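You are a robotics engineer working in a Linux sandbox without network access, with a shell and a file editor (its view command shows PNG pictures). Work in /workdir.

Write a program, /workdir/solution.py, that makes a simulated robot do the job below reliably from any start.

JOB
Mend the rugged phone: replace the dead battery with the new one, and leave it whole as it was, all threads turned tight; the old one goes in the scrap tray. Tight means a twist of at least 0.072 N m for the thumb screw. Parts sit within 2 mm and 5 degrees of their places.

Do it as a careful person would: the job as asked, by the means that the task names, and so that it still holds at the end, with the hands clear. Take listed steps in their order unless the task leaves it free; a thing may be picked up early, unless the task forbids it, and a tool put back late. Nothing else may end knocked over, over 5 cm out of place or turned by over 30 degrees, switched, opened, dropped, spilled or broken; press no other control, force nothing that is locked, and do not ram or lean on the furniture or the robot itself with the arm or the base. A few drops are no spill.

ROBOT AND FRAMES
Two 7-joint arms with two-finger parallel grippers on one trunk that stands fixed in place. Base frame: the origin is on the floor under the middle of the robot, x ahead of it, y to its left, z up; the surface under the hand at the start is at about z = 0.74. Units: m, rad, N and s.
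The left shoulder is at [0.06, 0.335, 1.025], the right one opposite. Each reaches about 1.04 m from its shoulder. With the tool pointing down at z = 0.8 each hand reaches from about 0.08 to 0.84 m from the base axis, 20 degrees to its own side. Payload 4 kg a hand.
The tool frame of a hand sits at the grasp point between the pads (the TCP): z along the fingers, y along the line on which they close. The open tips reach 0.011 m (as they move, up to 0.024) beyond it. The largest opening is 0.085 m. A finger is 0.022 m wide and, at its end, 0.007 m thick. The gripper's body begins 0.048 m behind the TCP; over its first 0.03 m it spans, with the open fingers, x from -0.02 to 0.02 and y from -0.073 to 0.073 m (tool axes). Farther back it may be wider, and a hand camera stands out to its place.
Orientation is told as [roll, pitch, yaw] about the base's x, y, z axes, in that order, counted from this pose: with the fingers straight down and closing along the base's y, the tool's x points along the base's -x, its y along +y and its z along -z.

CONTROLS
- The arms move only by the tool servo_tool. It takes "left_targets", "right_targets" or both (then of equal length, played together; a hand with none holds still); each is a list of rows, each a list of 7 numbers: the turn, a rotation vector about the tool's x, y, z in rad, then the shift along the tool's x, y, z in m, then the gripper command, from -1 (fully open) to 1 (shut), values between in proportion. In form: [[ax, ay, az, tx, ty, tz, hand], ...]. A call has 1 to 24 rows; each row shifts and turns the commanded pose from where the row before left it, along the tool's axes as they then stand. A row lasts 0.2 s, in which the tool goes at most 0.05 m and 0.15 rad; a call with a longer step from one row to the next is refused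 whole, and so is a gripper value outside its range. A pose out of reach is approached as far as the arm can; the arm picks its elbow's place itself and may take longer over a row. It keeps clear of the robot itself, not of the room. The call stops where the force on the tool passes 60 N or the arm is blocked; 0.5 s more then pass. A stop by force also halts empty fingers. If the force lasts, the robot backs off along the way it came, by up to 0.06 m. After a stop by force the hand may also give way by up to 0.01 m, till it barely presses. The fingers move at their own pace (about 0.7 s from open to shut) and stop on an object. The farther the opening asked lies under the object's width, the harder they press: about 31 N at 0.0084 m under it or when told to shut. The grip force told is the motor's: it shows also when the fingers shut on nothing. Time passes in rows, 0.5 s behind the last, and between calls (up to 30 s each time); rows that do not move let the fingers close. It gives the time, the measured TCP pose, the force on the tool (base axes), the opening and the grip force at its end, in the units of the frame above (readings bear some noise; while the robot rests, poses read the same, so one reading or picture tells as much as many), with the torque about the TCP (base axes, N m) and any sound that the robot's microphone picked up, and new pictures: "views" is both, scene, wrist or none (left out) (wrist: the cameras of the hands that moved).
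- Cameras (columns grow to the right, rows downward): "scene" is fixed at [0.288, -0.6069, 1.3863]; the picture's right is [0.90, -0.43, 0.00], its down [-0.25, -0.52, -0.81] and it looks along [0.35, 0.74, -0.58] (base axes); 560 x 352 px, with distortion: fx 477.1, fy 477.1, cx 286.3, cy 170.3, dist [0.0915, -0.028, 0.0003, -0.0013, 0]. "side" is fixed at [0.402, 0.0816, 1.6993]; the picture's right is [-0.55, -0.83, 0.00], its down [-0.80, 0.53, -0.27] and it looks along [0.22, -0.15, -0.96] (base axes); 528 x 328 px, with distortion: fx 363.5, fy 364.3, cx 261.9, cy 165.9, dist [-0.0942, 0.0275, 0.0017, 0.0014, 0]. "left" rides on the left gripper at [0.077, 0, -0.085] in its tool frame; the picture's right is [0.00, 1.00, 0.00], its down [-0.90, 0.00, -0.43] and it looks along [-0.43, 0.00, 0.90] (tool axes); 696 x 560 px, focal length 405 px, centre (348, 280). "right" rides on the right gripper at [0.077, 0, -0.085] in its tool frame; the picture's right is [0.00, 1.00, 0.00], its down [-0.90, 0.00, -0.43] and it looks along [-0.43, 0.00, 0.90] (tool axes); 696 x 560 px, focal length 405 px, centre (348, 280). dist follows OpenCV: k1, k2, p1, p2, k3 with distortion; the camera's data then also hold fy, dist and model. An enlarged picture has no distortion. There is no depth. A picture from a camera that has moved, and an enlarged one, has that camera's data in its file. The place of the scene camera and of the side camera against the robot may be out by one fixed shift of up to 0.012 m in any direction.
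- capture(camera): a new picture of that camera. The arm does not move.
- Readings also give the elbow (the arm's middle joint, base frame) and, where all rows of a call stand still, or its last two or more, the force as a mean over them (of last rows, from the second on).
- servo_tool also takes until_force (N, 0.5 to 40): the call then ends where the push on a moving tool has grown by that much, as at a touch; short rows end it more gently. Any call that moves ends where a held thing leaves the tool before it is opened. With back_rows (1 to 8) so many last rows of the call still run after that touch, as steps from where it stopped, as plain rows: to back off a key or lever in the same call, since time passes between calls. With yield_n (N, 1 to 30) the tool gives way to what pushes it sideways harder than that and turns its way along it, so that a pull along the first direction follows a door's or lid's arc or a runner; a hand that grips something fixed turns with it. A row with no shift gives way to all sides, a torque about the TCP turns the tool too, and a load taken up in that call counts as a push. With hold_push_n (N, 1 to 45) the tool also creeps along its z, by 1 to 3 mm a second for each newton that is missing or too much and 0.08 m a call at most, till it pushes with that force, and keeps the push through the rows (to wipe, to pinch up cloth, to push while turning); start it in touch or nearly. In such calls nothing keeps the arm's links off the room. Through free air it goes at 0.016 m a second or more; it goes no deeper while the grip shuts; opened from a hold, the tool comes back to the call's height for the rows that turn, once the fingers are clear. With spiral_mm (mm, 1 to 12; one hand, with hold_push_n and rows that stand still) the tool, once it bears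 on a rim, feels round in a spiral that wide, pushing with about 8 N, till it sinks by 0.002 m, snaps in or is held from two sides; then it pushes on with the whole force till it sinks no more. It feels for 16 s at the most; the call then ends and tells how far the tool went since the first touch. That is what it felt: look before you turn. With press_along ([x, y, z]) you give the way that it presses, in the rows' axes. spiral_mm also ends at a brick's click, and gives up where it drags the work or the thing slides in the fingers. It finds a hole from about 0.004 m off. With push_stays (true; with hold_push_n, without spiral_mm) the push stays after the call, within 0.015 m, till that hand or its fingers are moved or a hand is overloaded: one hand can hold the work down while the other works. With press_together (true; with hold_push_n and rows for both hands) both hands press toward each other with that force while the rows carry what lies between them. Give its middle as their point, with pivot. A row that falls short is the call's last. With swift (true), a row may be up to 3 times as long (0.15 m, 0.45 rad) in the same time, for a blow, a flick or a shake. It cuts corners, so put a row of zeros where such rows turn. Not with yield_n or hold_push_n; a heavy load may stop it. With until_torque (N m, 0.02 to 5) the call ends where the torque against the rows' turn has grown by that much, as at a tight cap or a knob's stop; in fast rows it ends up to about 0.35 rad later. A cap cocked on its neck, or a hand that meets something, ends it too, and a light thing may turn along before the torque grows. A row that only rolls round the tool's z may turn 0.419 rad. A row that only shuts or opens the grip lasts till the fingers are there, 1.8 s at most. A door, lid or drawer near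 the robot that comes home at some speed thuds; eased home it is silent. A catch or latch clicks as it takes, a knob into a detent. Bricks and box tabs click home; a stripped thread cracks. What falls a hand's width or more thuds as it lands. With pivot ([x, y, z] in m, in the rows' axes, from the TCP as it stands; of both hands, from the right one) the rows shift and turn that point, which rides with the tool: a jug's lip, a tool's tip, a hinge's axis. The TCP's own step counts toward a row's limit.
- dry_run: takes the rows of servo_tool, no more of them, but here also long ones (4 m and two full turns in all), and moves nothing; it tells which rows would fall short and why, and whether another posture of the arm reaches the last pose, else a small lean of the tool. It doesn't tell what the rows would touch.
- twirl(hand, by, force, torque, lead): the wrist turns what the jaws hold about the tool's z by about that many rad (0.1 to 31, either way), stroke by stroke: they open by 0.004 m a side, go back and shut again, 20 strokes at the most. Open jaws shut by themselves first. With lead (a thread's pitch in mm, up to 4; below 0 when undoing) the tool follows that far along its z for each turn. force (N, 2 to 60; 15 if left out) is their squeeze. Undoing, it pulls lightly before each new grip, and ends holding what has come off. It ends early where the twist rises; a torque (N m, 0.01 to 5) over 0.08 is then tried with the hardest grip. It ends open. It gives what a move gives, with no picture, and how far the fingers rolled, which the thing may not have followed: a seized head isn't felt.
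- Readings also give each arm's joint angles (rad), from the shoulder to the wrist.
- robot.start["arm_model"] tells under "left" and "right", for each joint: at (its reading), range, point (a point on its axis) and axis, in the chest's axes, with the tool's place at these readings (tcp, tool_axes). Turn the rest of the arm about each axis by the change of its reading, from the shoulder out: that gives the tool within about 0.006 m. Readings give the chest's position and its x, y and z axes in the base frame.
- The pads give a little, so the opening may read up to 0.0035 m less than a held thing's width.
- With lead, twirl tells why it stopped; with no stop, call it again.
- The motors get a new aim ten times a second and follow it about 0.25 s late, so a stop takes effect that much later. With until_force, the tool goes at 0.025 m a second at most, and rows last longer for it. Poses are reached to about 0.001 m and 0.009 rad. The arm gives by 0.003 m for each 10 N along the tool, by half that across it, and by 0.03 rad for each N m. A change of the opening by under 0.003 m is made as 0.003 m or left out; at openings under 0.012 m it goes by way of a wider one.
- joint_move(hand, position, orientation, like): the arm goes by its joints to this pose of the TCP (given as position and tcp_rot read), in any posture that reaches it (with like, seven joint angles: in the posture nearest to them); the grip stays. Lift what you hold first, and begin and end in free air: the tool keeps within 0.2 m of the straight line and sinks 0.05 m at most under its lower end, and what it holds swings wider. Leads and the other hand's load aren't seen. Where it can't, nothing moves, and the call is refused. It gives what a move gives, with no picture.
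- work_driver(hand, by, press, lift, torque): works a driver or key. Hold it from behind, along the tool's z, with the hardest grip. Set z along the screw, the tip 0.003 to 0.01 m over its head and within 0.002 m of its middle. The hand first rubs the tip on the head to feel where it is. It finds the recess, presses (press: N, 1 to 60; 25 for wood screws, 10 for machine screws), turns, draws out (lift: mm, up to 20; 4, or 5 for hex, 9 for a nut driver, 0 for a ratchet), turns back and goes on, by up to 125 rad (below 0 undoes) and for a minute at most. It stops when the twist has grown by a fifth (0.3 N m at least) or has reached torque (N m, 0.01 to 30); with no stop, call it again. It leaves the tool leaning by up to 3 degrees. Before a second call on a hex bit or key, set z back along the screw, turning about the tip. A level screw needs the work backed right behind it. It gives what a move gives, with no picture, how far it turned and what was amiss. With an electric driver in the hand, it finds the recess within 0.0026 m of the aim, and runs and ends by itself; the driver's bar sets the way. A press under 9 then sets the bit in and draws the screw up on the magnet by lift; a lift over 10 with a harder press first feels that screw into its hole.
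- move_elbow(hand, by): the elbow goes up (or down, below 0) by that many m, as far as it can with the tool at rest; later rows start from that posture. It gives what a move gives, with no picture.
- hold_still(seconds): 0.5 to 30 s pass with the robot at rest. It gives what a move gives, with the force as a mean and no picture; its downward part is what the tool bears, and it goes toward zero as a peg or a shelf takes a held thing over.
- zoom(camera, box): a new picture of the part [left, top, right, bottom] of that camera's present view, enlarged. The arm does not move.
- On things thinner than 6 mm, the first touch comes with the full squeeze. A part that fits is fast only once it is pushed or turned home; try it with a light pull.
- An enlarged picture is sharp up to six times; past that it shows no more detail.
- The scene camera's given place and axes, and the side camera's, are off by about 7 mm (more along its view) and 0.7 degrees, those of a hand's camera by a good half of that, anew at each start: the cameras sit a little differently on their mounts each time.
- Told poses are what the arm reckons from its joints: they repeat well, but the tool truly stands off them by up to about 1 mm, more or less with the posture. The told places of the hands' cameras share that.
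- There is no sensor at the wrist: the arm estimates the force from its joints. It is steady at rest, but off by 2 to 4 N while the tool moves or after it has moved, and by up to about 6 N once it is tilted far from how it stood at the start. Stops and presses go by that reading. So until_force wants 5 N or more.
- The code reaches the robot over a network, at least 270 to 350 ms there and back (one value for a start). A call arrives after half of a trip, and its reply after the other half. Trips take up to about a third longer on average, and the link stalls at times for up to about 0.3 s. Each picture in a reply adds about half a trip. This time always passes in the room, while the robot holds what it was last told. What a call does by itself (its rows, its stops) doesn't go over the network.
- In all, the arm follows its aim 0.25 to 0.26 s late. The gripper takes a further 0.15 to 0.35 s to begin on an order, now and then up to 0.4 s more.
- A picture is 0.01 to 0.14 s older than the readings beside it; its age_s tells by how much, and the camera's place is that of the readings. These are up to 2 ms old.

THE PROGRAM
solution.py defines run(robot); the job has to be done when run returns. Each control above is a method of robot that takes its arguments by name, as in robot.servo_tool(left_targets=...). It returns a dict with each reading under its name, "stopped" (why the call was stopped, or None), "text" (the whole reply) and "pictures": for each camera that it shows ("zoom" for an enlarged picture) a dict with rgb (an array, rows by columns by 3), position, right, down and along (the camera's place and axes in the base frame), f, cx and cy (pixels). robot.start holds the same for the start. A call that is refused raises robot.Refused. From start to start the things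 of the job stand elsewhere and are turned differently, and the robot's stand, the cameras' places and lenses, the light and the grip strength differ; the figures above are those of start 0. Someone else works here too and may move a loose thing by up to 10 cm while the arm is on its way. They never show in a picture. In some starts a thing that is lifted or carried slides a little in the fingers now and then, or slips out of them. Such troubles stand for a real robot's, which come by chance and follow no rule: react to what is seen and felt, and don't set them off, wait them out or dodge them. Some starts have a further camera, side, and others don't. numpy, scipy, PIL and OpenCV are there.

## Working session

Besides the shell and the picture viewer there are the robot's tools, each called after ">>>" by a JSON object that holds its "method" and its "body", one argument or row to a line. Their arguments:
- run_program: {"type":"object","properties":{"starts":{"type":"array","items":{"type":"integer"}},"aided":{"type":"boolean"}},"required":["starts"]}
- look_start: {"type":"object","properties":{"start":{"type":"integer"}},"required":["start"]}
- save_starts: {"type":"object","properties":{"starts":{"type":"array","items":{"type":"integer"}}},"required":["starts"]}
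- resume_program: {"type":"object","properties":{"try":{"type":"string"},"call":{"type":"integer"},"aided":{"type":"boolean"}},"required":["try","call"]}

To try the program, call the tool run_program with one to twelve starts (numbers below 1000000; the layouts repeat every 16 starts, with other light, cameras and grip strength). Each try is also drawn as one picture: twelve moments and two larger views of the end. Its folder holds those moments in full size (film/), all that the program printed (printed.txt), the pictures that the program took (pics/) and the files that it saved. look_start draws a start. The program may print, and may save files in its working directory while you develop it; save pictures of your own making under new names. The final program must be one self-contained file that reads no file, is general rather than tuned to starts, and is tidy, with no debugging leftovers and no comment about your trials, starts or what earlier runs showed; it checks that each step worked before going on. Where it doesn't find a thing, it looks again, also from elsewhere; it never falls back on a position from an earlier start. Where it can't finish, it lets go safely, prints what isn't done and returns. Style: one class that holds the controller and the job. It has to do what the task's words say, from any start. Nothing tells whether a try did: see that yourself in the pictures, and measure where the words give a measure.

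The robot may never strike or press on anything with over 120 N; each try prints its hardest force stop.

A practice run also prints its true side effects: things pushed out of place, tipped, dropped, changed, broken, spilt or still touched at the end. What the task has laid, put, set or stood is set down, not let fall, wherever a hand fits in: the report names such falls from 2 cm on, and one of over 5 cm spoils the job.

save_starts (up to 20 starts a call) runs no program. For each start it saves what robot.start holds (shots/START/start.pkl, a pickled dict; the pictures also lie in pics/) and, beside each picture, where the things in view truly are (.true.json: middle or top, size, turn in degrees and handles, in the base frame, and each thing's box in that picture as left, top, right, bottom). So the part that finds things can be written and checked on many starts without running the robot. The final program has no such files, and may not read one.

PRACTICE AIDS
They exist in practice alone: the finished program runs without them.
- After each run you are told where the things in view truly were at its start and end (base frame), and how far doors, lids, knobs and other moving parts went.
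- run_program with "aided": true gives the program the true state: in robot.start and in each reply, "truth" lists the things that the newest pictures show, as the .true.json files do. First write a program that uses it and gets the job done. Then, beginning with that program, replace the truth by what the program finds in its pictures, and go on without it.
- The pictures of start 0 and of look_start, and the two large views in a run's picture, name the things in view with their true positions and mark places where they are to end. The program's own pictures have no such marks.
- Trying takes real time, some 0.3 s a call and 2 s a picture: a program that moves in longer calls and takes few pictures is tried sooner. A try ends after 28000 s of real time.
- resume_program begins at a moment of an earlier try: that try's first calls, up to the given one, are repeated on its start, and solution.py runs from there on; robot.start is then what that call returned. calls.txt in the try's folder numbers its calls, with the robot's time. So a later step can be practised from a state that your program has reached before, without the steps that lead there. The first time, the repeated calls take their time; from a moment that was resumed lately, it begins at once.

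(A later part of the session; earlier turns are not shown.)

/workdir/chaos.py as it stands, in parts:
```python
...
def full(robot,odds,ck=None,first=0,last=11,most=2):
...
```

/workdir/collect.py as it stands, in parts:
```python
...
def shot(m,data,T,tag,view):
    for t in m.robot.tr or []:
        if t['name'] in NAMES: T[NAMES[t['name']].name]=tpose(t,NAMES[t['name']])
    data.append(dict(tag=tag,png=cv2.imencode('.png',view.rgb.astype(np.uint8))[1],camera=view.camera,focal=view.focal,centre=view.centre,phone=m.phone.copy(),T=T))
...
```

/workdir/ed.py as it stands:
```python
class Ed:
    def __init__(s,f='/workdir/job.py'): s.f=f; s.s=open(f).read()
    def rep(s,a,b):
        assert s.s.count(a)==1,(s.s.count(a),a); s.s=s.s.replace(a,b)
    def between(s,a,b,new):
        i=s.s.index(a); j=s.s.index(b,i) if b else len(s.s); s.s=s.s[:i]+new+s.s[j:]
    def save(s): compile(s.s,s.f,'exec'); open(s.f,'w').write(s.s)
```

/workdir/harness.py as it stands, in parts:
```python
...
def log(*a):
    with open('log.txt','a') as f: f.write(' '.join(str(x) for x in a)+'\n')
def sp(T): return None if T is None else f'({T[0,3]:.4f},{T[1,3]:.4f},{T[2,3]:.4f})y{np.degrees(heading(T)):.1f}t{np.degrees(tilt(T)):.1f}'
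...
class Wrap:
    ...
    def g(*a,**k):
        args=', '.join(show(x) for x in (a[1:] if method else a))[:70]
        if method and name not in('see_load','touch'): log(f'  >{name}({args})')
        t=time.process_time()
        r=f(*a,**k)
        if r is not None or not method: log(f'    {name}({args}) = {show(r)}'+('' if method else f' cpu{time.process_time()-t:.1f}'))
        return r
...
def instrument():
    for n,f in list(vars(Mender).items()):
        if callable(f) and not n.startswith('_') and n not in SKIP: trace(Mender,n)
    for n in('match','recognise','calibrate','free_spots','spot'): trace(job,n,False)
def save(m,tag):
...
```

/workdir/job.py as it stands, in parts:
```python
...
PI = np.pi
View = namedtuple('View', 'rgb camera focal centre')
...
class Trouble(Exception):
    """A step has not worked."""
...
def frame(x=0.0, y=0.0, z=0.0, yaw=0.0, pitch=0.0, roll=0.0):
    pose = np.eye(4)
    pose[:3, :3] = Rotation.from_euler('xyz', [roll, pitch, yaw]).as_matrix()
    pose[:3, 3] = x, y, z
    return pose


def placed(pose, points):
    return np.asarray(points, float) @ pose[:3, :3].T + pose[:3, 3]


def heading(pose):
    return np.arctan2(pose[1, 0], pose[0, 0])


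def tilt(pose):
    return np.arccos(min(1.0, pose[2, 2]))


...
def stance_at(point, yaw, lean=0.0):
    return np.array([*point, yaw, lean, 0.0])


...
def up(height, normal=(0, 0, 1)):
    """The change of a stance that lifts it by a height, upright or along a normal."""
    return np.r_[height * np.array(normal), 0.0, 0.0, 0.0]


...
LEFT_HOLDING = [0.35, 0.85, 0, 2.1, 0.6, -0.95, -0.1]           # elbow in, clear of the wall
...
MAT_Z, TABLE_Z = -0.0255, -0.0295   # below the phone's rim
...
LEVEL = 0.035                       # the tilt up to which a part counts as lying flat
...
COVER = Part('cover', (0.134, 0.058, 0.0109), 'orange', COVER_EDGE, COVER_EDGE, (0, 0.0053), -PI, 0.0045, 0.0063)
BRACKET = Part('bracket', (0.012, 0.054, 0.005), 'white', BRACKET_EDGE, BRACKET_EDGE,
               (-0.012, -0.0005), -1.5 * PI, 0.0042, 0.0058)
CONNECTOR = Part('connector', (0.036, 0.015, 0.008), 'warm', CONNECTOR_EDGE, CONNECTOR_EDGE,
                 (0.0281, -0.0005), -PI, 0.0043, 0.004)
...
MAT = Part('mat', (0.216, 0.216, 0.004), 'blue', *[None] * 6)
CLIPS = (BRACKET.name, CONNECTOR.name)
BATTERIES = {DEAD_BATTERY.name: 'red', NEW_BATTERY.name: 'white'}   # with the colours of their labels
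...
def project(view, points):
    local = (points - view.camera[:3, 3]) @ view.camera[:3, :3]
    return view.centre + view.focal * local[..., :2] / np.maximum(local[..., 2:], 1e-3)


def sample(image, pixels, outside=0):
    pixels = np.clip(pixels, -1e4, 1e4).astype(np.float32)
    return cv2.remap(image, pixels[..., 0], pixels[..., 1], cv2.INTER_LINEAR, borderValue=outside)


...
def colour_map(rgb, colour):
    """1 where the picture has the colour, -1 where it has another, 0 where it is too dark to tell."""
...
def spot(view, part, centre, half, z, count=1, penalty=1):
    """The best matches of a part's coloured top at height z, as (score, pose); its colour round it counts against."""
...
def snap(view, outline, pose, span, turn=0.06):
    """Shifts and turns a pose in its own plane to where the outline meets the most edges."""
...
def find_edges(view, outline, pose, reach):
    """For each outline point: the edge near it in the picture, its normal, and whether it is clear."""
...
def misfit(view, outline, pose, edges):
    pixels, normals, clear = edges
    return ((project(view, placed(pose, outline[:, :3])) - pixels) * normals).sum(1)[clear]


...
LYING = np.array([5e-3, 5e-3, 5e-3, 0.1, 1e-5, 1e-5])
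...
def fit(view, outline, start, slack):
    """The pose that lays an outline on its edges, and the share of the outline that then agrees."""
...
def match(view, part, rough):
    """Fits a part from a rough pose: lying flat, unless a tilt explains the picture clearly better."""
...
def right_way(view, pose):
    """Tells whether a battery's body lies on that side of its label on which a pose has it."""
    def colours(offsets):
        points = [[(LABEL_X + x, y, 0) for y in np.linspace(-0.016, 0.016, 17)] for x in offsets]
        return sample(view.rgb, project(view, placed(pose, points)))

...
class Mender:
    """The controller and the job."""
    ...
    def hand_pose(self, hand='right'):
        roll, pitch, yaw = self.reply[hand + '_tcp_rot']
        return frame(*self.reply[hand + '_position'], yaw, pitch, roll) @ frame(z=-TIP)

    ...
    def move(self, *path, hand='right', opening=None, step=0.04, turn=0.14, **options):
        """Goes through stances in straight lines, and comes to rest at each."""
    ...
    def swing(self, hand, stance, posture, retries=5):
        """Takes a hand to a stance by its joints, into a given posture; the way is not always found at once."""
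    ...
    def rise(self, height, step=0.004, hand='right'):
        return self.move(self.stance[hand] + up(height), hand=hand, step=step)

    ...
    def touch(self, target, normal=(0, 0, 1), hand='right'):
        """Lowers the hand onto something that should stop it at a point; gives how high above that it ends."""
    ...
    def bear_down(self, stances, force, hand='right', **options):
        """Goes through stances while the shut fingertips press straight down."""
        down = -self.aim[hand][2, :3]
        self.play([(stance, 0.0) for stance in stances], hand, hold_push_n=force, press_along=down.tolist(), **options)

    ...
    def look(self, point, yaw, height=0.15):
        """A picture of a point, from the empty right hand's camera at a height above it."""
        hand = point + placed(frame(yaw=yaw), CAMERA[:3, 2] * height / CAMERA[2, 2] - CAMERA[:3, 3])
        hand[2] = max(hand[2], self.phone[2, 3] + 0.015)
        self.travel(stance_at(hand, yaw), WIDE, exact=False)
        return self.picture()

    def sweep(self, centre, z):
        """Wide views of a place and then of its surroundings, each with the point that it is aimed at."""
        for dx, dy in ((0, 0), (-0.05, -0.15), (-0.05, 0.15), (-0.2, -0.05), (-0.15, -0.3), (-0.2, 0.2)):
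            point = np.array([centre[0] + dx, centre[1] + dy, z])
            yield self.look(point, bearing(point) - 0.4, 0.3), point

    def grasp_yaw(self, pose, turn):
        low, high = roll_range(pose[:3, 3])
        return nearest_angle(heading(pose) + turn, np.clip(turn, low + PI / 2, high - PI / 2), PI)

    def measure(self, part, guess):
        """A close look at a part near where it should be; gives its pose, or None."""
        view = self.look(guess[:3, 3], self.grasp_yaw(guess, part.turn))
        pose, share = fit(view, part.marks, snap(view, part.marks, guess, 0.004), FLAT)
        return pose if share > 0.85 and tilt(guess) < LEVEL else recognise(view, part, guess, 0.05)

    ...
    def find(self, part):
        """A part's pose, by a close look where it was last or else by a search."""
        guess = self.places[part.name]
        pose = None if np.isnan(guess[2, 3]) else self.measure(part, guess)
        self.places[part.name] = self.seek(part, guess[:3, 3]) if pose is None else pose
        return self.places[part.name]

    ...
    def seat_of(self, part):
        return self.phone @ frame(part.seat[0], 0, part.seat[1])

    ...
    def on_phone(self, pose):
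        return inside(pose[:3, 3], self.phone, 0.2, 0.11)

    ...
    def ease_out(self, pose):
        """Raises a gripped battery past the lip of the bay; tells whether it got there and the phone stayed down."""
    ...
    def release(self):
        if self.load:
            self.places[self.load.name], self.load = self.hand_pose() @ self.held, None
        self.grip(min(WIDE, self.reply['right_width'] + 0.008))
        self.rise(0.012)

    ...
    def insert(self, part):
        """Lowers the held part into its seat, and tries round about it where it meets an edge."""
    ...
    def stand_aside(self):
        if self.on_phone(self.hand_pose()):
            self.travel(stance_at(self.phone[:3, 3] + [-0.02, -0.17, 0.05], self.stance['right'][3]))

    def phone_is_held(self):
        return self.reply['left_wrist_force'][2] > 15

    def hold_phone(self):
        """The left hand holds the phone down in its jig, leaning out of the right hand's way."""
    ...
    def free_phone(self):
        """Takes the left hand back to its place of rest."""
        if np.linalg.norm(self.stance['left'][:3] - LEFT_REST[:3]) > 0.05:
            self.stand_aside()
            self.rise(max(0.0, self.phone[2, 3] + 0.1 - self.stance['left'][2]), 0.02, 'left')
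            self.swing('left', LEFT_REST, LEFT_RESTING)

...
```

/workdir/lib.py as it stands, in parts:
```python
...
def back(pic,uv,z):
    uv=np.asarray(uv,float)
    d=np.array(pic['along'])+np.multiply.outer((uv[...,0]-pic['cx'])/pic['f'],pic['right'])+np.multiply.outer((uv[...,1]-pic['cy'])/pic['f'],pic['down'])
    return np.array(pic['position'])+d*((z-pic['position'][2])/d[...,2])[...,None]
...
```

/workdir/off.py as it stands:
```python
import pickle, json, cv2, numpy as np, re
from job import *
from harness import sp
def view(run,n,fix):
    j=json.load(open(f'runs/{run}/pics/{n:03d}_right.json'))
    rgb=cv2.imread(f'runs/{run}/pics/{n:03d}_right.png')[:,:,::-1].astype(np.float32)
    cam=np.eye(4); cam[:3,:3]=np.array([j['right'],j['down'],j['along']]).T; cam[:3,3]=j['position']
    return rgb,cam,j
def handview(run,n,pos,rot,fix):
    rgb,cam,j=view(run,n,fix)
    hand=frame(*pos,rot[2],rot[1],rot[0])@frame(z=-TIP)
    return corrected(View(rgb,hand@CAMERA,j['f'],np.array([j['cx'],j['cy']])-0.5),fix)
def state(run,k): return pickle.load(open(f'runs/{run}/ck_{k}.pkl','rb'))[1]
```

```bash
cd /workdir; python3 - <<'E'
from ed import Ed
e=Ed()
e.between("        caught = part.name in BATTERIES and in_bay","        if tilt(pose) > LEVEL:\n            self.rise(max",'''        if (part.name in BATTERIES and in_bay and not self.ease_out(pose)) or not self.pull():
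            self.release()
            raise Trouble(f'the {part.name} did not come along')
''')
e.rep('''    def ease_off(self):''','''    def pull(self):
        """Pulls a gripped part upward; tells whether it came free. If it drags the phone along, it goes back."""
        start, height = self.stance['right'], self.hand_pose()[2, 3]
        for asked in (0.008, 0.016, 0.024):
            through = self.move(start + up(asked), step=0.002)
            risen = self.hand_pose()[2, 3] - height
            if through and risen > asked - 0.004:
                return True
            if not through or risen > 0.003:
                break
        self.move(start, step=0.002)
        return False

    def ease_off(self):''')
e.between("    def phone_is_held(self):","    def free_phone(self):",'''    def hold_phone(self, clip):
        """The left hand holds the phone down next to a clip, leaning out of the right hand's way."""
        self.free_phone()
        self.stand_aside()
        yaw, lean = heading(self.phone) + 2.25, PI / 3
        point = placed(self.phone, [clip.seat[0] - 0.035, 0.031, 0])
        on_rim = stance_at(point - 0.011 * frame(yaw=yaw, pitch=lean)[:3, 0], yaw, lean)
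        self.swing('left', on_rim + up(0.08), LEFT_HOLDING)
        if not self.move(on_rim + up(0.012), hand='left') or abs(self.touch(on_rim[:3], hand='left')) > 0.007:
            raise Trouble('the left hand did not find the rim of the phone')
        self.bear_down([self.stance['left']] * 5, 36, 'left', push_stays=True)
        if self.reply['left_wrist_force'][2] < 15:
            raise Trouble('the left hand does not press on the phone')

''')
e.s=e.s.replace("self.hold_phone()","self.hold_phone(part)")
e.save()
E
cat > ds.py <<'E'
from off import *
import glob
np.set_printoptions(precision=3,suppress=True,linewidth=200)
def load(f):
    D=pickle.load(open(f,'rb'))
    for d in D: d['view']=View(cv2.imdecode(d['png'],1).astype(np.float32),d['camera'],d['focal'],d['centre'])
    return D
FILES=sorted(glob.glob('runs/077_start*/data.pkl'))
if __name__=='__main__':
  for f in FILES:
    D=load(f); B=[];Tb=[];J=[];M=[]
    for d in D:
        v=d['view']
        if d['tag'][0] not in('wide','close'): continue
        soft=cv2.GaussianBlur(v.rgb,(0,0),1); light=np.percentile(soft.max(2)[::8,::8],75)
        px=project(v,d['T']['bracket'][:3,3]).astype(int)
        if 20<px[0]<676 and 20<px[1]<330:
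            c=soft[px[1],px[0]]; 
            t=soft[colour_map(v.rgb,'table')>0]
            if len(t)>5000: t=np.median(t,0); B.append([c[2]/c[0],c[0]/light,t[2]/t[0],c[2]/t[2],c[0]/t[0]])
    B=np.array(B); print(f[5:-9],len(B),'b/r,val,table b/r,B ratio,R ratio: med',np.median(B,0),'min',B.min(0),'max',B.max(0))
E
python3 ds.py
```

```text
077_start0 19 b/r,val,table b/r,B ratio,R ratio: med [0.974 1.163 0.789 1.472 1.175] min [0.941 1.038 0.775 1.361 1.098] max [1.025 1.242 0.8   1.567 1.269]
077_start133 17 b/r,val,table b/r,B ratio,R ratio: med [0.966 1.271 0.794 1.584 1.301] min [0.939 0.868 0.754 1.127 0.913] max [1.037 1.353 0.806 1.769 1.458]
077_start150 20 b/r,val,table b/r,B ratio,R ratio: med [1.    1.191 0.818 1.483 1.233] min [0.979 1.014 0.786 1.331 1.065] max [1.02  1.328 0.836 1.781 1.43 ]
077_start17 20 b/r,val,table b/r,B ratio,R ratio: med [0.957 1.221 0.772 1.503 1.239] min [0.932 0.818 0.761 1.159 0.902] max [1.069 1.374 0.799 1.842 1.481]
077_start2 21 b/r,val,table b/r,B ratio,R ratio: med [0.89  1.197 0.717 1.473 1.224] min [0.862 0.905 0.703 1.151 0.9  ] max [0.989 1.346 0.774 1.745 1.418]
077_start209 17 b/r,val,table b/r,B ratio,R ratio: med [0.916 1.117 0.811 1.324 1.183] min [0.885 0.798 0.73  0.87  0.824] max [1.13  1.31  0.882 1.609 1.423]
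077_start22 16 b/r,val,table b/r,B ratio,R ratio: med [1.016 1.266 0.836 1.61  1.305] min [0.95  0.842 0.763 1.046 0.847] max [1.114 1.302 0.855 1.69  1.427]
077_start28 18 b/r,val,table b/r,B ratio,R ratio: med [0.97  1.241 0.802 1.528 1.274] min [0.913 0.68  0.714 0.841 0.672] max [1.125 1.318 0.829 1.735 1.457]
077_start3 13 b/r,val,table b/r,B ratio,R ratio: med [0.895 1.188 0.746 1.449 1.211] min [0.878 0.985 0.691 1.243 0.974] max [0.978 1.29  0.759 1.781 1.343]
077_start4 15 b/r,val,table b/r,B ratio,R ratio: med [1.032 1.121 0.847 1.481 1.173] min [0.979 0.968 0.803 1.271 1.001] max [1.153 1.273 0.92  1.589 1.334]
077_start8 19 b/r,val,table b/r,B ratio,R ratio: med [0.941 1.155 0.765 1.512 1.216] min [0.914 1.    0.737 1.251 1.01 ] max [0.96  1.457 0.799 2.002 1.595]
077_start9 15 b/r,val,table b/r,B ratio,R ratio: med [0.985 1.134 0.804 1.459 1.18 ] min [0.975 0.938 0.773 1.24  0.987] max [1.116 1.262 0.869 1.544 1.318]
```

```bash
cd /workdir; nproc; cat > t41.py <<'E'
from ds import *
import job, sys
from multiprocessing import Pool
def gains(D):
    v=[d for d in D if d['tag'][0]=='any'][0]['view']
    t=np.median(v.rgb[colour_map(v.rgb,'table')>0],0); return t,t[1]/t*np.array([1.06,1,0.84])
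def sides(view,part,pose):
    e=find_edges(view,part.outline,pose,2); ok=np.zeros(len(part.outline),bool); ok[e[2]]=abs(misfit(view,part.outline,pose,e))<1
    n=part.outline[:,3:5]
    return np.array([ok[(n==k).all(1)].mean() for k in ((1,0),(-1,0),(0,1),(0,-1))])
def one(f):
    D=load(f); t,g=gains(D); out=[]
    for i,d in enumerate(D):
        v=d['view']._replace(rgb=d['view'].rgb*g.astype(np.float32)); tag=d['tag']; ph=d['phone']
        for part in (BRACKET,CONNECTOR):
            T=d['T'][part.name]
            if tag[0]=='wide': near,half=frame(*tag[2][:2],ph[2,3]+MAT_Z+part.size[2]),0.2
            elif tag[0]=='wrong': near,half=frame(*tag[2][:2],ph[2,3]+MAT_Z+part.size[2]),0.05
            elif tag[0]=='close' and tag[2]==part.name: near,half=T@frame(0.01,0.01),0.05
            else: continue
            px=project(v,placed(T,part.outline[:,:3])); vis=(px>8).all() and (px<[688,552]).all() and (abs(T[:2,3]-near[:2,3])<half).all()
            vis=vis and fit(v,part.outline,snap(v,part.outline,T,0.003),LYING)[1]>0.75
            C=[]
            for s,p in spot(v,part,near[:3,3],half,near[2,3],count=6):
                if s<0.25: break
                q,sh=match(v,part,p); C.append((float(s),sh,bool(np.linalg.norm(q[:2,3]-T[:2,3])<0.009),sides(v,part,q),q))
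            out.append((f[5:-9],i,tag[0],part.name,vis,C,ph))
    return t,out
if __name__=='__main__':
    R=Pool(4).map(one,FILES); print([r[0]/r[0][1] for r in R]); pickle.dump(sum([r[1] for r in R],[]),open('t41.pkl','wb'))
E
time python3 t41.py; cat > t42.py <<'E'
import pickle,numpy as np
from harness import sp
np.set_printoptions(precision=2,suppress=True)
R=pickle.load(open('t41.pkl','rb'))
for name in('bracket','connector'):
  for tag in('wide','wrong','close'):
    S=[r for r in R if r[2]==tag and r[3]==name]; V=[r for r in S if r[4]]
    ranks=[next((k for k,c in enumerate(r[5]) if c[2]),9) for r in V]
    tr=np.array([max(c[1] for c in r[5] if c[2]) for r in V if any(c[2] for c in r[5])])
    fa=np.array([max([c[1] for c in r[5] if not c[2]]+[0]) for r in S])
    print(name,tag,len(S),'vis',len(V),'ranks',np.bincount(ranks,minlength=10),'true share pct',np.percentile(tr,[0,5,25,50]) if len(tr) else '','false>0.6',(fa>0.6).sum(),'>0.8',(fa>0.8).sum())
    ts=np.array([min(c[3]) for r in V for c in r[5] if c[2] and c[1]>0.6]); fs=np.array([min(c[3]) for r in S for c in r[5] if not c[2] and c[1]>0.6])
    print('     min side: true',np.percentile(ts,[0,2,5,10,25]) if len(ts) else '','false',np.percentile(fs,[50,75,90,95,100]) if len(fs) else '',len(fs))
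E
python3 t42.py
```

```text
2
Still running in the background as job /tmp/bash_jobs.1000/653c77a6cc55 (pid 15011).
```

```bash
cat /tmp/bash_jobs.1000/653c77a6cc55/stdout /tmp/bash_jobs.1000/653c77a6cc55/stderr
```

```text
2
[array([1.052, 1.   , 0.83 ], dtype=float32), array([1.062, 1.   , 0.859], dtype=float32), array([1.059, 1.   , 0.876], dtype=float32), array([1.07 , 1.   , 0.852], dtype=float32), array([1.135, 1.   , 0.814], dtype=float32), array([1.06 , 1.   , 0.837], dtype=float32), array([1.041, 1.   , 0.826], dtype=float32), array([1.054, 1.   , 0.86 ], dtype=float32), array([1.094, 1.   , 0.835], dtype=float32), array([1.034, 1.   , 0.87 ], dtype=float32), array([1.106, 1.   , 0.848], dtype=float32), array([1.052, 1.   , 0.835], dtype=float32)]
bracket wide 216 vis 165 ranks [151   7   0   2   1   1   0   0   0   3] true share pct [0.97 1.   1.   1.  ] false>0.6 155 >0.8 85
     min side: true [0.67 1.   1.   1.   1.  ] false [0.   0.17 0.33 0.5  1.  ] 406
bracket wrong 144 vis 11 ranks [8 1 0 0 0 0 0 0 0 2] true share pct [0.89 0.91 0.98 1.  ] false>0.6 42 >0.8 10
     min side: true [0.81 0.82 0.82 0.83 0.85] false [0.   0.   0.17 0.17 0.5 ] 67
bracket close 72 vis 72 ranks [65  1  1  1  2  0  0  0  0  2] true share pct [0.91 0.99 1.   1.  ] false>0.6 9 >0.8 2
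     min side: true [0.   0.68 0.98 1.   1.  ] false [0.   0.   0.35 0.62 0.83] 14
connector wide 216 vis 84 ranks [83  0  0  0  0  0  0  0  0  1] true share pct [0.81 0.96 1.   1.  ] false>0.6 135 >0.8 22
     min side: true [0.61 0.72 0.88 0.94 1.  ] false [0.22 0.33 0.5  0.5  1.  ] 292
connector wrong 144 vis 5 ranks [5 0 0 0 0 0 0 0 0 0] true share pct [0.92 0.93 0.96 1.  ] false>0.6 17 >0.8 2
     min side: true [0.78 0.78 0.79 0.8  0.83] false [0.   0.12 0.12 0.2  0.5 ] 25
connector close 36 vis 34 ranks [34  0  0  0  0  0  0  0  0  0] true share pct [0.9  0.94 1.   1.  ] false>0.6 5 >0.8 0
     min side: true [0.38 0.54 0.71 0.85 1.  ] false [0.   0.12 0.3  0.34 0.38] 7

real	9m47.358s
user	18m57.884s
sys	0m12.394s
```

```bash
cd /workdir; cat > t43.py <<'E'
import pickle,numpy as np,cv2
from harness import sp
from job import *
np.set_printoptions(precision=2,suppress=True)
R=pickle.load(open('t41.pkl','rb')); ims=[]
def crop(r,pose,txt):
    d=pickle.load(open(f'runs/{r[0]}/data.pkl','rb'))[r[1]]; im=cv2.imdecode(d['png'],1); v=View(im,d['camera'],d['focal'],d['centre'])
    part=BRACKET if r[3]=='bracket' else CONNECTOR
    if pose is None: pose=d['T'][r[3]]
    px=project(v,placed(pose,part.outline[:,:3])); c=px.mean(0).astype(int)
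    big=cv2.copyMakeBorder(im,200,200,200,200,0).copy()
    for p in px[::3]: cv2.circle(big,(int(p[0])+200,int(p[1])+200),1,(255,0,255),-1)
    c=np.clip(c,-90,[780,650]); o=big[c[1]+100:c[1]+300,c[0]+100:c[0]+300][::-1,::-1,::-1].copy(); cv2.putText(o,txt,(2,14),0,0.45,(0,255,255),1); ims.append(o)
for r in R:
    k=next((k for k,c in enumerate(r[5]) if c[2]),9)
    if r[4] and k>2: print(len(ims),'miss',r[:4],k,[round(c[0],2) for c in r[5]]); crop(r,None,f'{len(ims)} rank{k} {r[2]}')
    for c in r[5]:
        if c[1]>0.6 and not c[2] and min(c[3])>0.5: print(len(ims),'false',r[:4],round(c[0],2),round(c[1],2),c[3],sp(c[4])); crop(r,c[4],f'{len(ims)} false {r[2]}')
        if c[1]>0.6 and c[2] and min(c[3])<0.6: print(len(ims),'weak',r[:4],r[4],round(c[1],2),c[3],sp(c[4])); crop(r,c[4],f'{len(ims)} weak {r[2]}')
ims=ims[:56]
while len(ims)%8: ims.append(ims[0]*0)
cv2.imwrite('v.png',np.vstack([np.hstack(ims[i:i+8]) for i in range(0,len(ims),8)]))
E
python3 t43.py | cut -c1-150
```

```text
0 false ('077_start0', 45, 'wide', 'connector') 0.8 0.88 [0.75 0.62 0.94 1.  ] (0.9884,-0.1965,0.6881)y6.3t12.4
1 miss ('077_start133', 24, 'close', 'bracket') 3 [0.92, 0.91, 0.86, 0.81, 0.45]
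2 miss ('077_start133', 36, 'wide', 'connector') 9 [0.89, 0.75, 0.73, 0.72, 0.7, 0.59]
3 false ('077_start133', 36, 'wide', 'connector') 0.89 1.0 [1. 1. 1. 1.] (0.6743,0.0536,0.7358)y-0.1t0.0
4 weak ('077_start150', 2, 'wrong', 'connector') False 0.65 [0.   1.   0.72 0.72] (0.5954,-0.2523,0.7533)y-0.4t0.0
5 false ('077_start150', 5, 'wide', 'connector') 0.51 0.77 [0.62 0.88 1.   0.56] (0.7090,0.0063,0.7240)y-88.5t36.9
6 weak ('077_start150', 12, 'wide', 'connector') False 0.62 [1.   0.   0.72 0.61] (0.4842,-0.1275,0.7635)y-33.3t0.0
7 false ('077_start150', 21, 'wide', 'connector') 0.63 0.67 [0.62 0.62 0.89 0.56] (0.5719,0.2267,0.7517)y21.7t20.4
8 miss ('077_start150', 30, 'wide', 'bracket') 9 [0.84, 0.8, 0.67, 0.67, 0.67, 0.64]
9 weak ('077_start150', 40, 'close', 'bracket') True 0.91 [1. 1. 0. 1.] (0.4892,-0.3609,0.7393)y-6.8t0.0
10 false ('077_start17', 19, 'wide', 'bracket') 0.35 1.0 [1. 1. 1. 1.] (0.6307,-0.1754,0.7285)y-41.8t19.3
11 weak ('077_start17', 40, 'close', 'bracket') True 0.98 [1.  1.  1.  0.5] (0.4870,-0.0406,0.7441)y5.8t0.0
12 false ('077_start2', 5, 'wide', 'connector') 0.58 0.81 [0.75 1.   0.56 1.  ] (0.8603,-0.1365,0.7503)y-4.8t14.4
13 false ('077_start2', 19, 'wide', 'connector') 0.59 0.85 [1.   1.   0.78 0.78] (0.8046,-0.1278,0.8213)y-107.3t56.7
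14 false ('077_start2', 44, 'wide', 'connector') 0.59 0.85 [1.   1.   0.78 0.78] (0.8035,-0.1400,0.8230)y-101.3t57.7
15 false ('077_start209', 3, 'wide', 'bracket') 0.31 0.94 [0.93 0.93 1.   1.  ] (0.6296,-0.1760,0.7232)y-39.2t13.7
16 miss ('077_start209', 5, 'wide', 'bracket') 4 [0.91, 0.79, 0.69, 0.67, 0.67, 0.66]
17 miss ('077_start209', 14, 'wide', 'bracket') 5 [0.74, 0.65, 0.62, 0.62, 0.62, 0.61]
18 miss ('077_start209', 17, 'close', 'bracket') 9 [0.78, 0.77, 0.56, 0.52, 0.4, 0.36]
19 false ('077_start209', 29, 'wide', 'bracket') 0.31 0.94 [0.93 0.93 1.   1.  ] (0.6237,-0.1654,0.7188)y-34.7t15.1
20 weak ('077_start209', 35, 'wide', 'connector') False 0.71 [0.   1.   1.   0.56] (0.6305,-0.2599,0.7483)y-43.0t19.4
21 miss ('077_start209', 37, 'wide', 'bracket') 3 [0.75, 0.63, 0.62, 0.59, 0.56, 0.51]
22 false ('077_start209', 37, 'wide', 'bracket') 0.75 1.0 [1.   1.   0.67 1.  ] (0.5135,-0.0193,0.7610)y5.6t37.7
23 false ('077_start209', 44, 'wide', 'bracket') 0.55 1.0 [1. 1. 1. 1.] (0.6254,-0.1804,0.7405)y-48.5t16.5
24 false ('077_start22', 4, 'wide', 'connector') 0.92 0.94 [1.   1.   1.   0.78] (0.5925,-0.2578,0.7674)y2.0t7.8
25 false ('077_start22', 13, 'wide', 'connector') 0.54 0.69 [1.   0.75 0.56 0.72] (0.4129,-0.1955,0.8473)y-1.6t14.3
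26 false ('077_start22', 19, 'wide', 'connector') 0.6 0.85 [1.   1.   0.78 0.78] (0.7780,-0.1768,0.7912)y-90.6t7.6
27 false ('077_start22', 20, 'wide', 'bracket') 0.25 0.88 [0.89 0.93 0.83 0.67] (0.6579,-0.1807,0.7218)y-8.8t18.0
28 false ('077_start22', 28, 'wide', 'bracket') 0.65 0.94 [1.   1.   0.67 0.83] (0.5186,0.0095,0.7562)y5.8t38.6
29 false ('077_start22', 29, 'wide', 'bracket') 0.67 1.0 [1.   1.   0.67 0.67] (0.4815,-0.0206,0.7885)y-3.5t33.5
30 miss ('077_start22', 33, 'close', 'bracket') 4 [0.69, 0.66, 0.66, 0.6, 0.47, 0.43]
31 miss ('077_start28', 11, 'wrong', 'bracket') 9 []
32 miss ('077_start28', 18, 'wrong', 'bracket') 9 []
33 miss ('077_start28', 24, 'close', 'bracket') 9 [0.4, 0.34, 0.26]
34 miss ('077_start28', 28, 'wide', 'bracket') 9 [0.75, 0.71, 0.7, 0.69, 0.68, 0.67]
35 miss ('077_start28', 30, 'wide', 'bracket') 3 [0.74, 0.73, 0.72, 0.71, 0.68, 0.65]
36 weak ('077_start28', 34, 'wrong', 'bracket') False 0.83 [1.   0.59 1.   1.  ] (0.6248,-0.2426,0.7495)y87.6t0.0
37 weak ('077_start28', 42, 'close', 'connector') True 0.9 [0.38 1.   1.   1.  ] (0.5659,-0.2965,0.7535)y-39.9t0.0
38 false ('077_start3', 8, 'close', 'bracket') 0.26 0.89 [0.89 0.89 0.83 1.  ] (0.6443,-0.3274,0.7296)y31.8t15.3
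39 false ('077_start3', 12, 'wide', 'bracket') 0.31 0.92 [0.89 0.93 1.   1.  ] (0.6669,-0.3405,0.7266)y42.8t15.3
40 false ('077_start3', 21, 'wide', 'connector') 0.66 0.9 [1.   1.   0.89 0.83] (0.8411,-0.1284,0.7528)y-71.7t22.7
41 false ('077_start3', 28, 'wide', 'bracket') 0.29 0.92 [0.89 0.93 1.   1.  ] (0.6652,-0.3394,0.7157)y40.0t20.5
42 miss ('077_start4', 24, 'close', 'bracket') 4 [0.76, 0.66, 0.63, 0.54, 0.51, 0.44]
43 weak ('077_start8', 4, 'wide', 'connector') False 0.73 [0.38 1.   0.5  1.  ] (0.5901,-0.3029,0.7588)y-0.0t0.0
44 weak ('077_start8', 13, 'wide', 'connector') False 0.79 [1.   0.   0.83 1.  ] (0.4406,-0.3095,0.7479)y-1.0t0.0
45 false ('077_start8', 21, 'wide', 'bracket') 0.71 0.98 [1.   1.   0.83 1.  ] (0.5176,-0.0973,0.7574)y0.6t33.9
46 false ('077_start9', 4, 'wide', 'connector') 0.61 0.85 [1.   1.   0.78 0.78] (0.7953,-0.2239,0.7818)y-89.2t25.3
47 false ('077_start9', 5, 'wide', 'connector') 0.8 0.9 [1.   1.   0.94 0.78] (0.7666,0.0876,0.8056)y65.3t26.1
48 miss ('077_start9', 20, 'wide', 'bracket') 9 [0.93, 0.89, 0.89, 0.86, 0.86, 0.86]
49 weak ('077_start9', 28, 'wide', 'connector') False 0.65 [0.   0.75 0.61 0.94] (0.6827,-0.2334,0.7583)y43.6t0.0
50 false ('077_start9', 30, 'wide', 'connector') 0.91 1.0 [1. 1. 1. 1.] (0.6785,-0.2289,0.7609)y46.3t0.0
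51 weak ('077_start9', 34, 'wrong', 'connector') False 0.87 [1.   0.12 1.   1.  ] (0.6912,-0.2327,0.7535)y45.7t0.0
52 weak ('077_start9', 36, 'wide', 'connector') False 0.63 [0.   0.12 0.89 0.94] (0.6953,-0.2261,0.7556)y44.7t18.0
53 false ('077_start9', 46, 'wide', 'bracket') 0.5 0.94 [1.   1.   0.83 1.  ] (0.5054,0.0504,0.7684)y12.9t34.5
```

View /workdir/v.png

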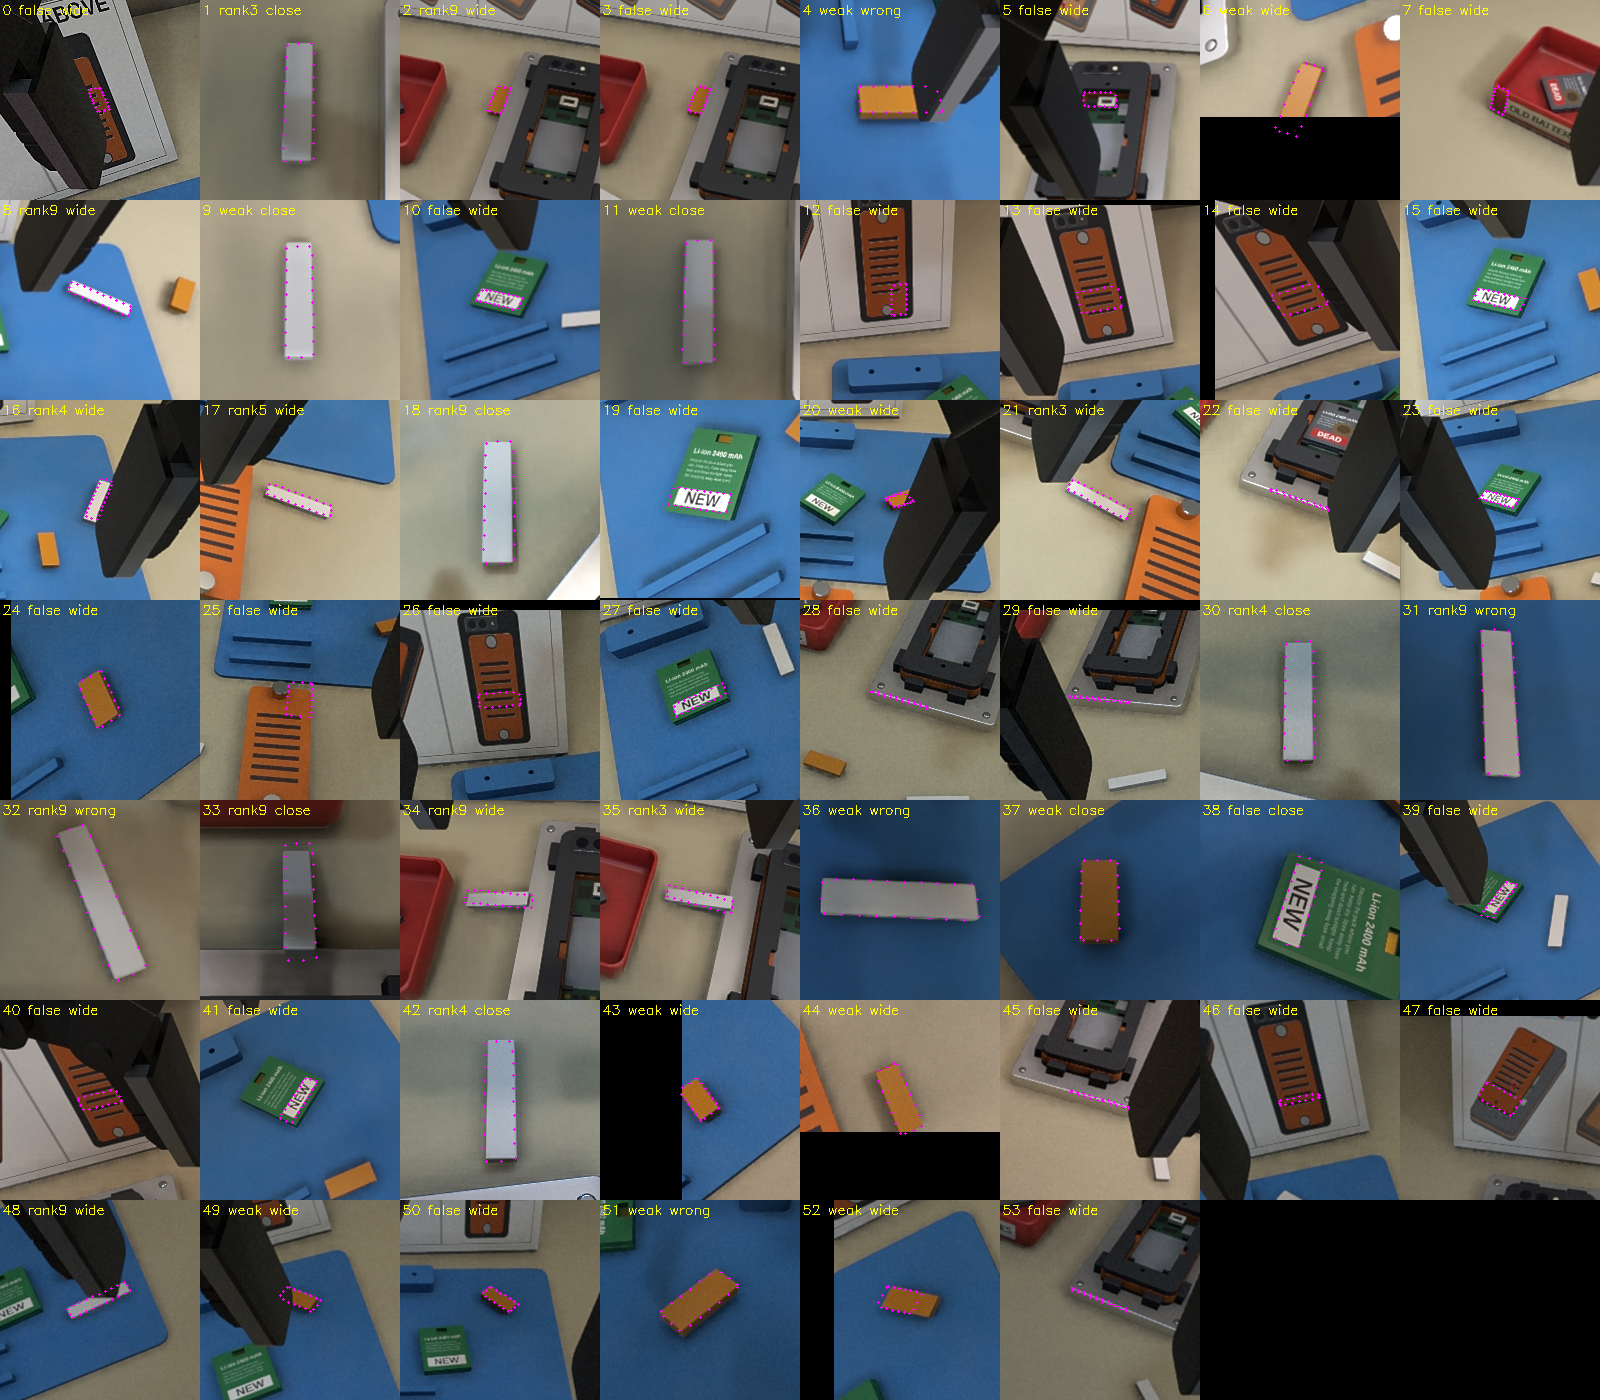

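```bash
cd /workdir; python3 - <<'E'
from ed import Ed
e=Ed()
e.rep('''def inside(points, pose, length, width):''','''def white_balance(rgb):
    """The gains that give the table in a picture its plain colour."""
    table = rgb[colour_map(rgb, 'table') > 0]
    if len(table) < 5000:
        return np.ones(3)
    colour = np.median(table, 0)
    return np.clip(TABLE_COLOUR * colour[1] / colour, 0.88, 1.12)


def inside(points, pose, length, width):''')
e.rep('''NOMINAL_RIM = 0.769
''','''NOMINAL_RIM = 0.769
TABLE_COLOUR = np.array([1.06, 1.0, 0.84])
SURE = 0.8                          # the merit from which a sighting is beyond doubt
''')
e.between("        core = inside(stencil","    scores = np.array(scores)",'''        core, longer, wider = (inside(stencil, frame(yaw=yaw), length + dx, width + dy).astype(np.float32)
                               for dx, dy in ((0, 0), (0.02, 0), (0, 0.02)))
        band = sum((grown - core) / (grown - core).sum() for grown in (longer, wider)) * penalty / 2
        scores.append(cv2.filter2D(colours, -1, core / core.sum(), borderType=cv2.BORDER_CONSTANT)
                      - cv2.filter2D(colours.clip(0), -1, band, borderType=cv2.BORDER_CONSTANT))
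''')
e.rep('''def rough_poses(view, part, near, half):''','''def merit(view, part, pose, share):
    """How well a match is borne out: a clip has an edge on every side and a plain top."""
    if part.name not in CLIPS:
        return share if part is COVER or right_way(view, pose) else 0.0
    edges = find_edges(view, part.outline, pose, 2)
    agrees = edges[2].copy()
    agrees[edges[2]] = abs(misfit(view, part.outline, pose, edges)) < 1
    weakest = min(agrees[part.outline[:, 3:5] @ side > 0].mean() for side in ((1, 0), (-1, 0), (0, 1), (0, -1)))
    top = sample(view.rgb, project(view, placed(pose, 0.4 * part.outline[None, :, :3]))).sum(-1)[0]
    roughness = np.mean(abs(np.diff(top))) / (top.mean() + 1)
    return share - 0.35 * (1 - weakest) - 3 * max(0.0, roughness - 0.05)


def rough_poses(view, part, near, half):''')
e.rep("near[2, 3], count=3):\n        yaw","near[2, 3], count=4):\n        yaw")
e.between("def recognise(","def slide_along",'''def sightings(view, part, near, half):
    """Where a part is seen, at the height of a pose and up to a distance from it: (merit, pose), the best first."""
    found = []
    for rough in rough_poses(view, part, near, half):
        pose, share = match(view, part, rough)
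        if share > 0.6 and abs(pose[2, 3] - near[2, 3]) < 0.025:
            found.append((merit(view, part, pose, share), pose))
            if found[-1][0] > 0.9:
                break
    return sorted((sighting for sighting in found if sighting[0] > 0.3), key=lambda sighting: -sighting[0])


def recognise(view, part, near, half):
    """The best sighting of a part; with no merit and no pose if there is none."""
    return next(iter(sightings(view, part, near, half)), (0.0, None))


''')
e.rep("        self.camera_fix = np.zeros(6)\n","        self.camera_fix, self.gains = np.zeros(6), np.ones(3)\n")
e.rep("View(np.asarray(shot['rgb'], np.float32), self.hand_pose()","View(np.float32(shot['rgb'] * self.gains), self.hand_pose()")
e.between("        return pose if share > 0.85 and tilt(guess) < LEVEL else","    def find(self, part):",'''        if share > 0.85 and tilt(guess) < LEVEL:
            return pose
        grade, pose = recognise(view, part, guess, 0.05)
        return pose if grade > SURE or grade and np.linalg.norm(pose[:2, 3] - guess[:2, 3]) < 0.01 else None

    def leads(self, part, centre):
        """Poses at which a part seems to lie in wide views, on the table or on the phone."""
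        rim = self.phone[2, 3]
        for view, point in self.sweep(centre, rim + MAT_Z):
            found = [sighting for around, half, z in ((point, 0.2, rim + MAT_Z + part.size[2]),
                                                      (self.phone[:3, 3], 0.12, rim + 0.004))
                     for sighting in sightings(view, part, frame(*around[:2], z, heading(self.phone)), half)
                     if sighting[1][0, 3] < self.phone[0, 3] + 0.14]
            yield from sorted(found, key=lambda sighting: -sighting[0])[:2]

    def seek(self, part, centre):
        """Seeks a part in its seat and then all round, until a close look leaves no doubt; else takes the best."""
        self.free_phone()
        pose = self.measure(part, self.seat_of(part)) if self.on_phone(frame(*centre[:2])) else None
        if pose is not None:
            return pose
        best, followed = (0.0, None), []
        for grade, lead in self.leads(part, centre):
            if grade > SURE or all(np.linalg.norm(lead[:2, 3] - place) > 0.015 for place in followed):
                followed.append(lead[:2, 3])
                view = self.look(lead[:3, 3], self.grasp_yaw(lead, part.turn))
                best = max(best, recognise(view, part, lead, 0.05), key=lambda sighting: sighting[0])
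            if best[0] > SURE:
                break
        if not best[0]:
            raise Trouble(f'the {part.name} was not found')
        return best[1]

''')
e.rep("frame(*point + [0, 0, COVER.seat[1]]), 0.2)\n","frame(*point + [0, 0, COVER.seat[1]]), 0.2)[1]\n")
e.rep("seen = recognise(view, COVER, cover, 0.02)","seen = recognise(view, COVER, cover, 0.02)[1]")
e.rep("        mat = spot(view, MAT, cover","        self.gains = self.gains * white_balance(view.rgb)\n        mat = spot(view, MAT, cover")
e.save()
E
grep -n "recognise\|sightings" job.py
cat > t44.py <<'E'
import os; os.environ['OMP_NUM_THREADS']=os.environ['OPENBLAS_NUM_THREADS']='1'
from ds import *
cv2.setNumThreads(1)
# merit statistics for the stored candidates
R=pickle.load(open('t41.pkl','rb')); out=[]
for f in FILES:
    D=load(f); g=white_balance([d for d in D if d['tag'][0]=='any'][0]['view'].rgb)
    for r in R:
        if r[0]!=f[5:-9]: continue
        v=D[r[1]]['view']; v=v._replace(rgb=np.float32(v.rgb*g)); part=BRACKET if r[3]=='bracket' else CONNECTOR
        for c in r[5]:
            if c[1]>0.6:
                pose=c[4]; top = sample(v.rgb, project(v, placed(pose, 0.4 * part.outline[None, :, :3]))).sum(-1)[0]
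                true=np.linalg.norm(pose[:2,3]-D[r[1]]['T'][r[3]][:2,3])<0.018
                out.append((r[3],r[2],true,r[4],np.mean(abs(np.diff(top)))/(top.mean()+1),merit(v,part,pose,c[1]),abs(pose[2,3]-0.75)<0.025 and pose[0,3]<r[6][0,3]+0.14,r[:2],sp(pose)))
for n in('bracket','connector'):
    for wide in(True,False):
        t=np.array([o[4:6] for o in out if o[0]==n and (o[1]=='wide')==wide and o[2] and o[3]]); fa=[o for o in out if o[0]==n and (o[1]=='wide')==wide and not o[2] and o[6]]
        print(n,wide,len(t),'rough',np.percentile(t[:,0],[50,95,100]),'merit',np.percentile(t[:,1],[0,2,5,10]),'false',len(fa),np.percentile([o[5] for o in fa],[50,75,90,95,100]))
        for o in fa:
            if o[5]>0.7: print('     ',np.round(o[4:6],2),o[7:])
E
time python3 t44.py
```

```text
387:def sightings(view, part, near, half):
399:def recognise(view, part, near, half):
401:    return next(iter(sightings(view, part, near, half)), (0.0, None))
633:        grade, pose = recognise(view, part, guess, 0.05)
642:                     for sighting in sightings(view, part, frame(*around[:2], z, heading(self.phone)), half)
657:                best = max(best, recognise(view, part, lead, 0.05), key=lambda sighting: sighting[0])
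1040:            cover = recognise(view, COVER, frame(*point + [0, 0, COVER.seat[1]]), 0.2)[1]
1050:            seen = recognise(view, COVER, cover, 0.02)[1]
bracket True 166 rough [0.004 0.009 0.069] merit [0.23  0.761 1.    1.   ] false 170 [0.346 0.557 0.719 0.78  0.927]
      [0.05 0.75] (('077_start133', 19), '(0.5227,0.0105,0.7527)y5.6t41.3')
      [0.04 0.72] (('077_start133', 29), '(0.5259,-0.0237,0.7486)y4.6t39.4')
      [0.05 0.71] (('077_start133', 29), '(0.5154,-0.0547,0.7608)y-2.8t39.9')
      [0.03 0.76] (('077_start150', 20), '(0.5161,-0.0553,0.7619)y-2.1t37.3')
      [0.13 0.77] (('077_start17', 19), '(0.6307,-0.1754,0.7285)y-41.8t19.3')
      [0.03 0.72] (('077_start17', 37), '(0.5246,-0.0252,0.7516)y7.0t37.6')
      [0.02 0.81] (('077_start17', 37), '(0.5049,-0.0582,0.7730)y-2.8t38.4')
      [0.03 0.78] (('077_start17', 45), '(0.5187,-0.0534,0.7585)y-2.4t42.2')
      [0.03 0.71] (('077_start209', 14), '(0.5231,-0.0524,0.7519)y-4.6t37.9')
      [0.06 0.84] (('077_start209', 37), '(0.5135,-0.0193,0.7610)y5.6t37.7')
      [0.05 0.78] (('077_start209', 37), '(0.5091,0.0080,0.7656)y0.9t37.8')
      [0.14 0.72] (('077_start209', 44), '(0.6254,-0.1804,0.7405)y-48.5t16.5')
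      [0.03 0.71] (('077_start209', 46), '(0.5298,-0.0511,0.7452)y-2.3t35.4')
      [0.03 0.71] (('077_start22', 13), '(0.5235,-0.0196,0.7523)y7.6t36.5')
      [0.04 0.81] (('077_start22', 13), '(0.5113,-0.0563,0.7646)y-0.8t36.7')
      [0.07 0.75] (('077_start22', 28), '(0.5186,0.0095,0.7562)y5.8t38.6')
      [0.04 0.81] (('077_start22', 29), '(0.5069,-0.0582,0.7659)y-0.5t32.7')
      [0.03 0.71] (('077_start3', 5), '(0.5343,-0.1538,0.7387)y-16.3t41.2')
      [0.04 0.79] (('077_start4', 29), '(0.6241,-0.0754,0.7507)y-5.2t35.6')
      [0.02 0.74] (('077_start8', 5), '(0.5225,-0.1035,0.7533)y-2.9t40.4')
      [0.04 0.93] (('077_start8', 21), '(0.5176,-0.0973,0.7574)y0.6t33.9')
      [0.04 0.75] (('077_start8', 21), '(0.5124,-0.0424,0.7621)y1.0t33.9')
      [0.04 0.79] (('077_start9', 12), '(0.5084,-0.0046,0.7685)y-7.9t39.2')
      [0.04 0.71] (('077_start9', 46), '(0.5089,0.0019,0.7652)y1.7t34.3')
      [0.04 0.88] (('077_start9', 46), '(0.5054,0.0504,0.7684)y12.9t34.5')
bracket False 80 rough [0.011 0.02  0.024] merit [0.302 0.705 0.885 0.997] false 63 [0.286 0.332 0.468 0.495 0.529]
connector True 84 rough [0.008 0.015 0.022] merit [0.672 0.838 0.925 0.961] false 102 [0.362 0.41  0.531 0.55  0.652]
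connector False 39 rough [0.015 0.029 0.031] merit [0.685 0.781 0.842 0.894] false 18 [0.327 0.39  0.439 0.458 0.54 ]
real	0m17.584s
user	0m14.693s
sys	0m2.841s
```

```bash
cd /workdir; sed -i "s/for n in('match','recognise','calibrate','free_spots','spot')/for n in('recognise','sightings','calibrate','free_spots')/; s/SKIP={/SKIP={'leads',/" harness.py
cat > solution.py <<'E'
import sys; sys.path.insert(0,'/workdir')
import chaos, harness
from harness import *
def run(robot):
    rng=np.random.default_rng(int(abs(robot.start['right_position'][0]*1e5)))
    plain=Mender.install; seen=set()
    def install(m,part):
        if part.name not in seen and not np.isnan(m.places[part.name][2,3]):
            seen.add(part.name); a=rng.uniform(0,2*PI); d=rng.uniform(0.04,0.1)
            p=m.places[part.name]; q=frame(p[0,3]+d*np.cos(a),p[1,3]+d*np.sin(a),p[2,3],heading(p)+rng.uniform(-0.6,0.6))
            if not m.on_phone(q): m.places[part.name]=q; log('MOVED',part.name,sp(p),sp(q))
        plain(m,part)
    Mender.install=install
    chaos.full(robot,{'bracket':0.5,'connector':0.5,'new battery':0.25,'dead battery':0.25},most=1)
E
cat drops.py
```

```text
import re,glob,sys,collections
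for f in sorted(glob.glob(f'runs/{sys.argv[1]}_start*/log.txt')):
    out=[]
    for l in open(f):
        if l.startswith('DROP'):
            m=re.match(r'DROP (\d+) (.*) f=([\d.]+) (.*)',l); t=eval(m.group(4))
            if len(sys.argv)>2 and not any(k in m.group(2) for k in sys.argv[2:]): out.append(None); continue
            s=f"{m.group(1)} {m.group(2)[:4]} "+(f"{tuple(round(1000*v) for v in t[0][0])}t{t[0][2]}".replace(' ','') if t else '?')
            if 'cover' in m.group(2): s+=' s'+'/'.join(str(x[2]) for x in t[1:])
            out.append([s,collections.Counter()])
        elif out and out[-1]:
            if l.startswith('!!!') and 'slipped' not in l: out[-1][1]['!'+' '.join(l.split()[-3:])]+=1
            if '>drag' in l: out[-1][1]['drag']+=1
            if re.match(r'\s+take\(.*= False',l): out[-1][1]['miss']+=1
            if l.startswith('####'): out.append(None)
    print(f[9:-8],' | '.join(o[0]+(' '+str(dict(o[1])) if o[1] else '') for o in out if o))
```

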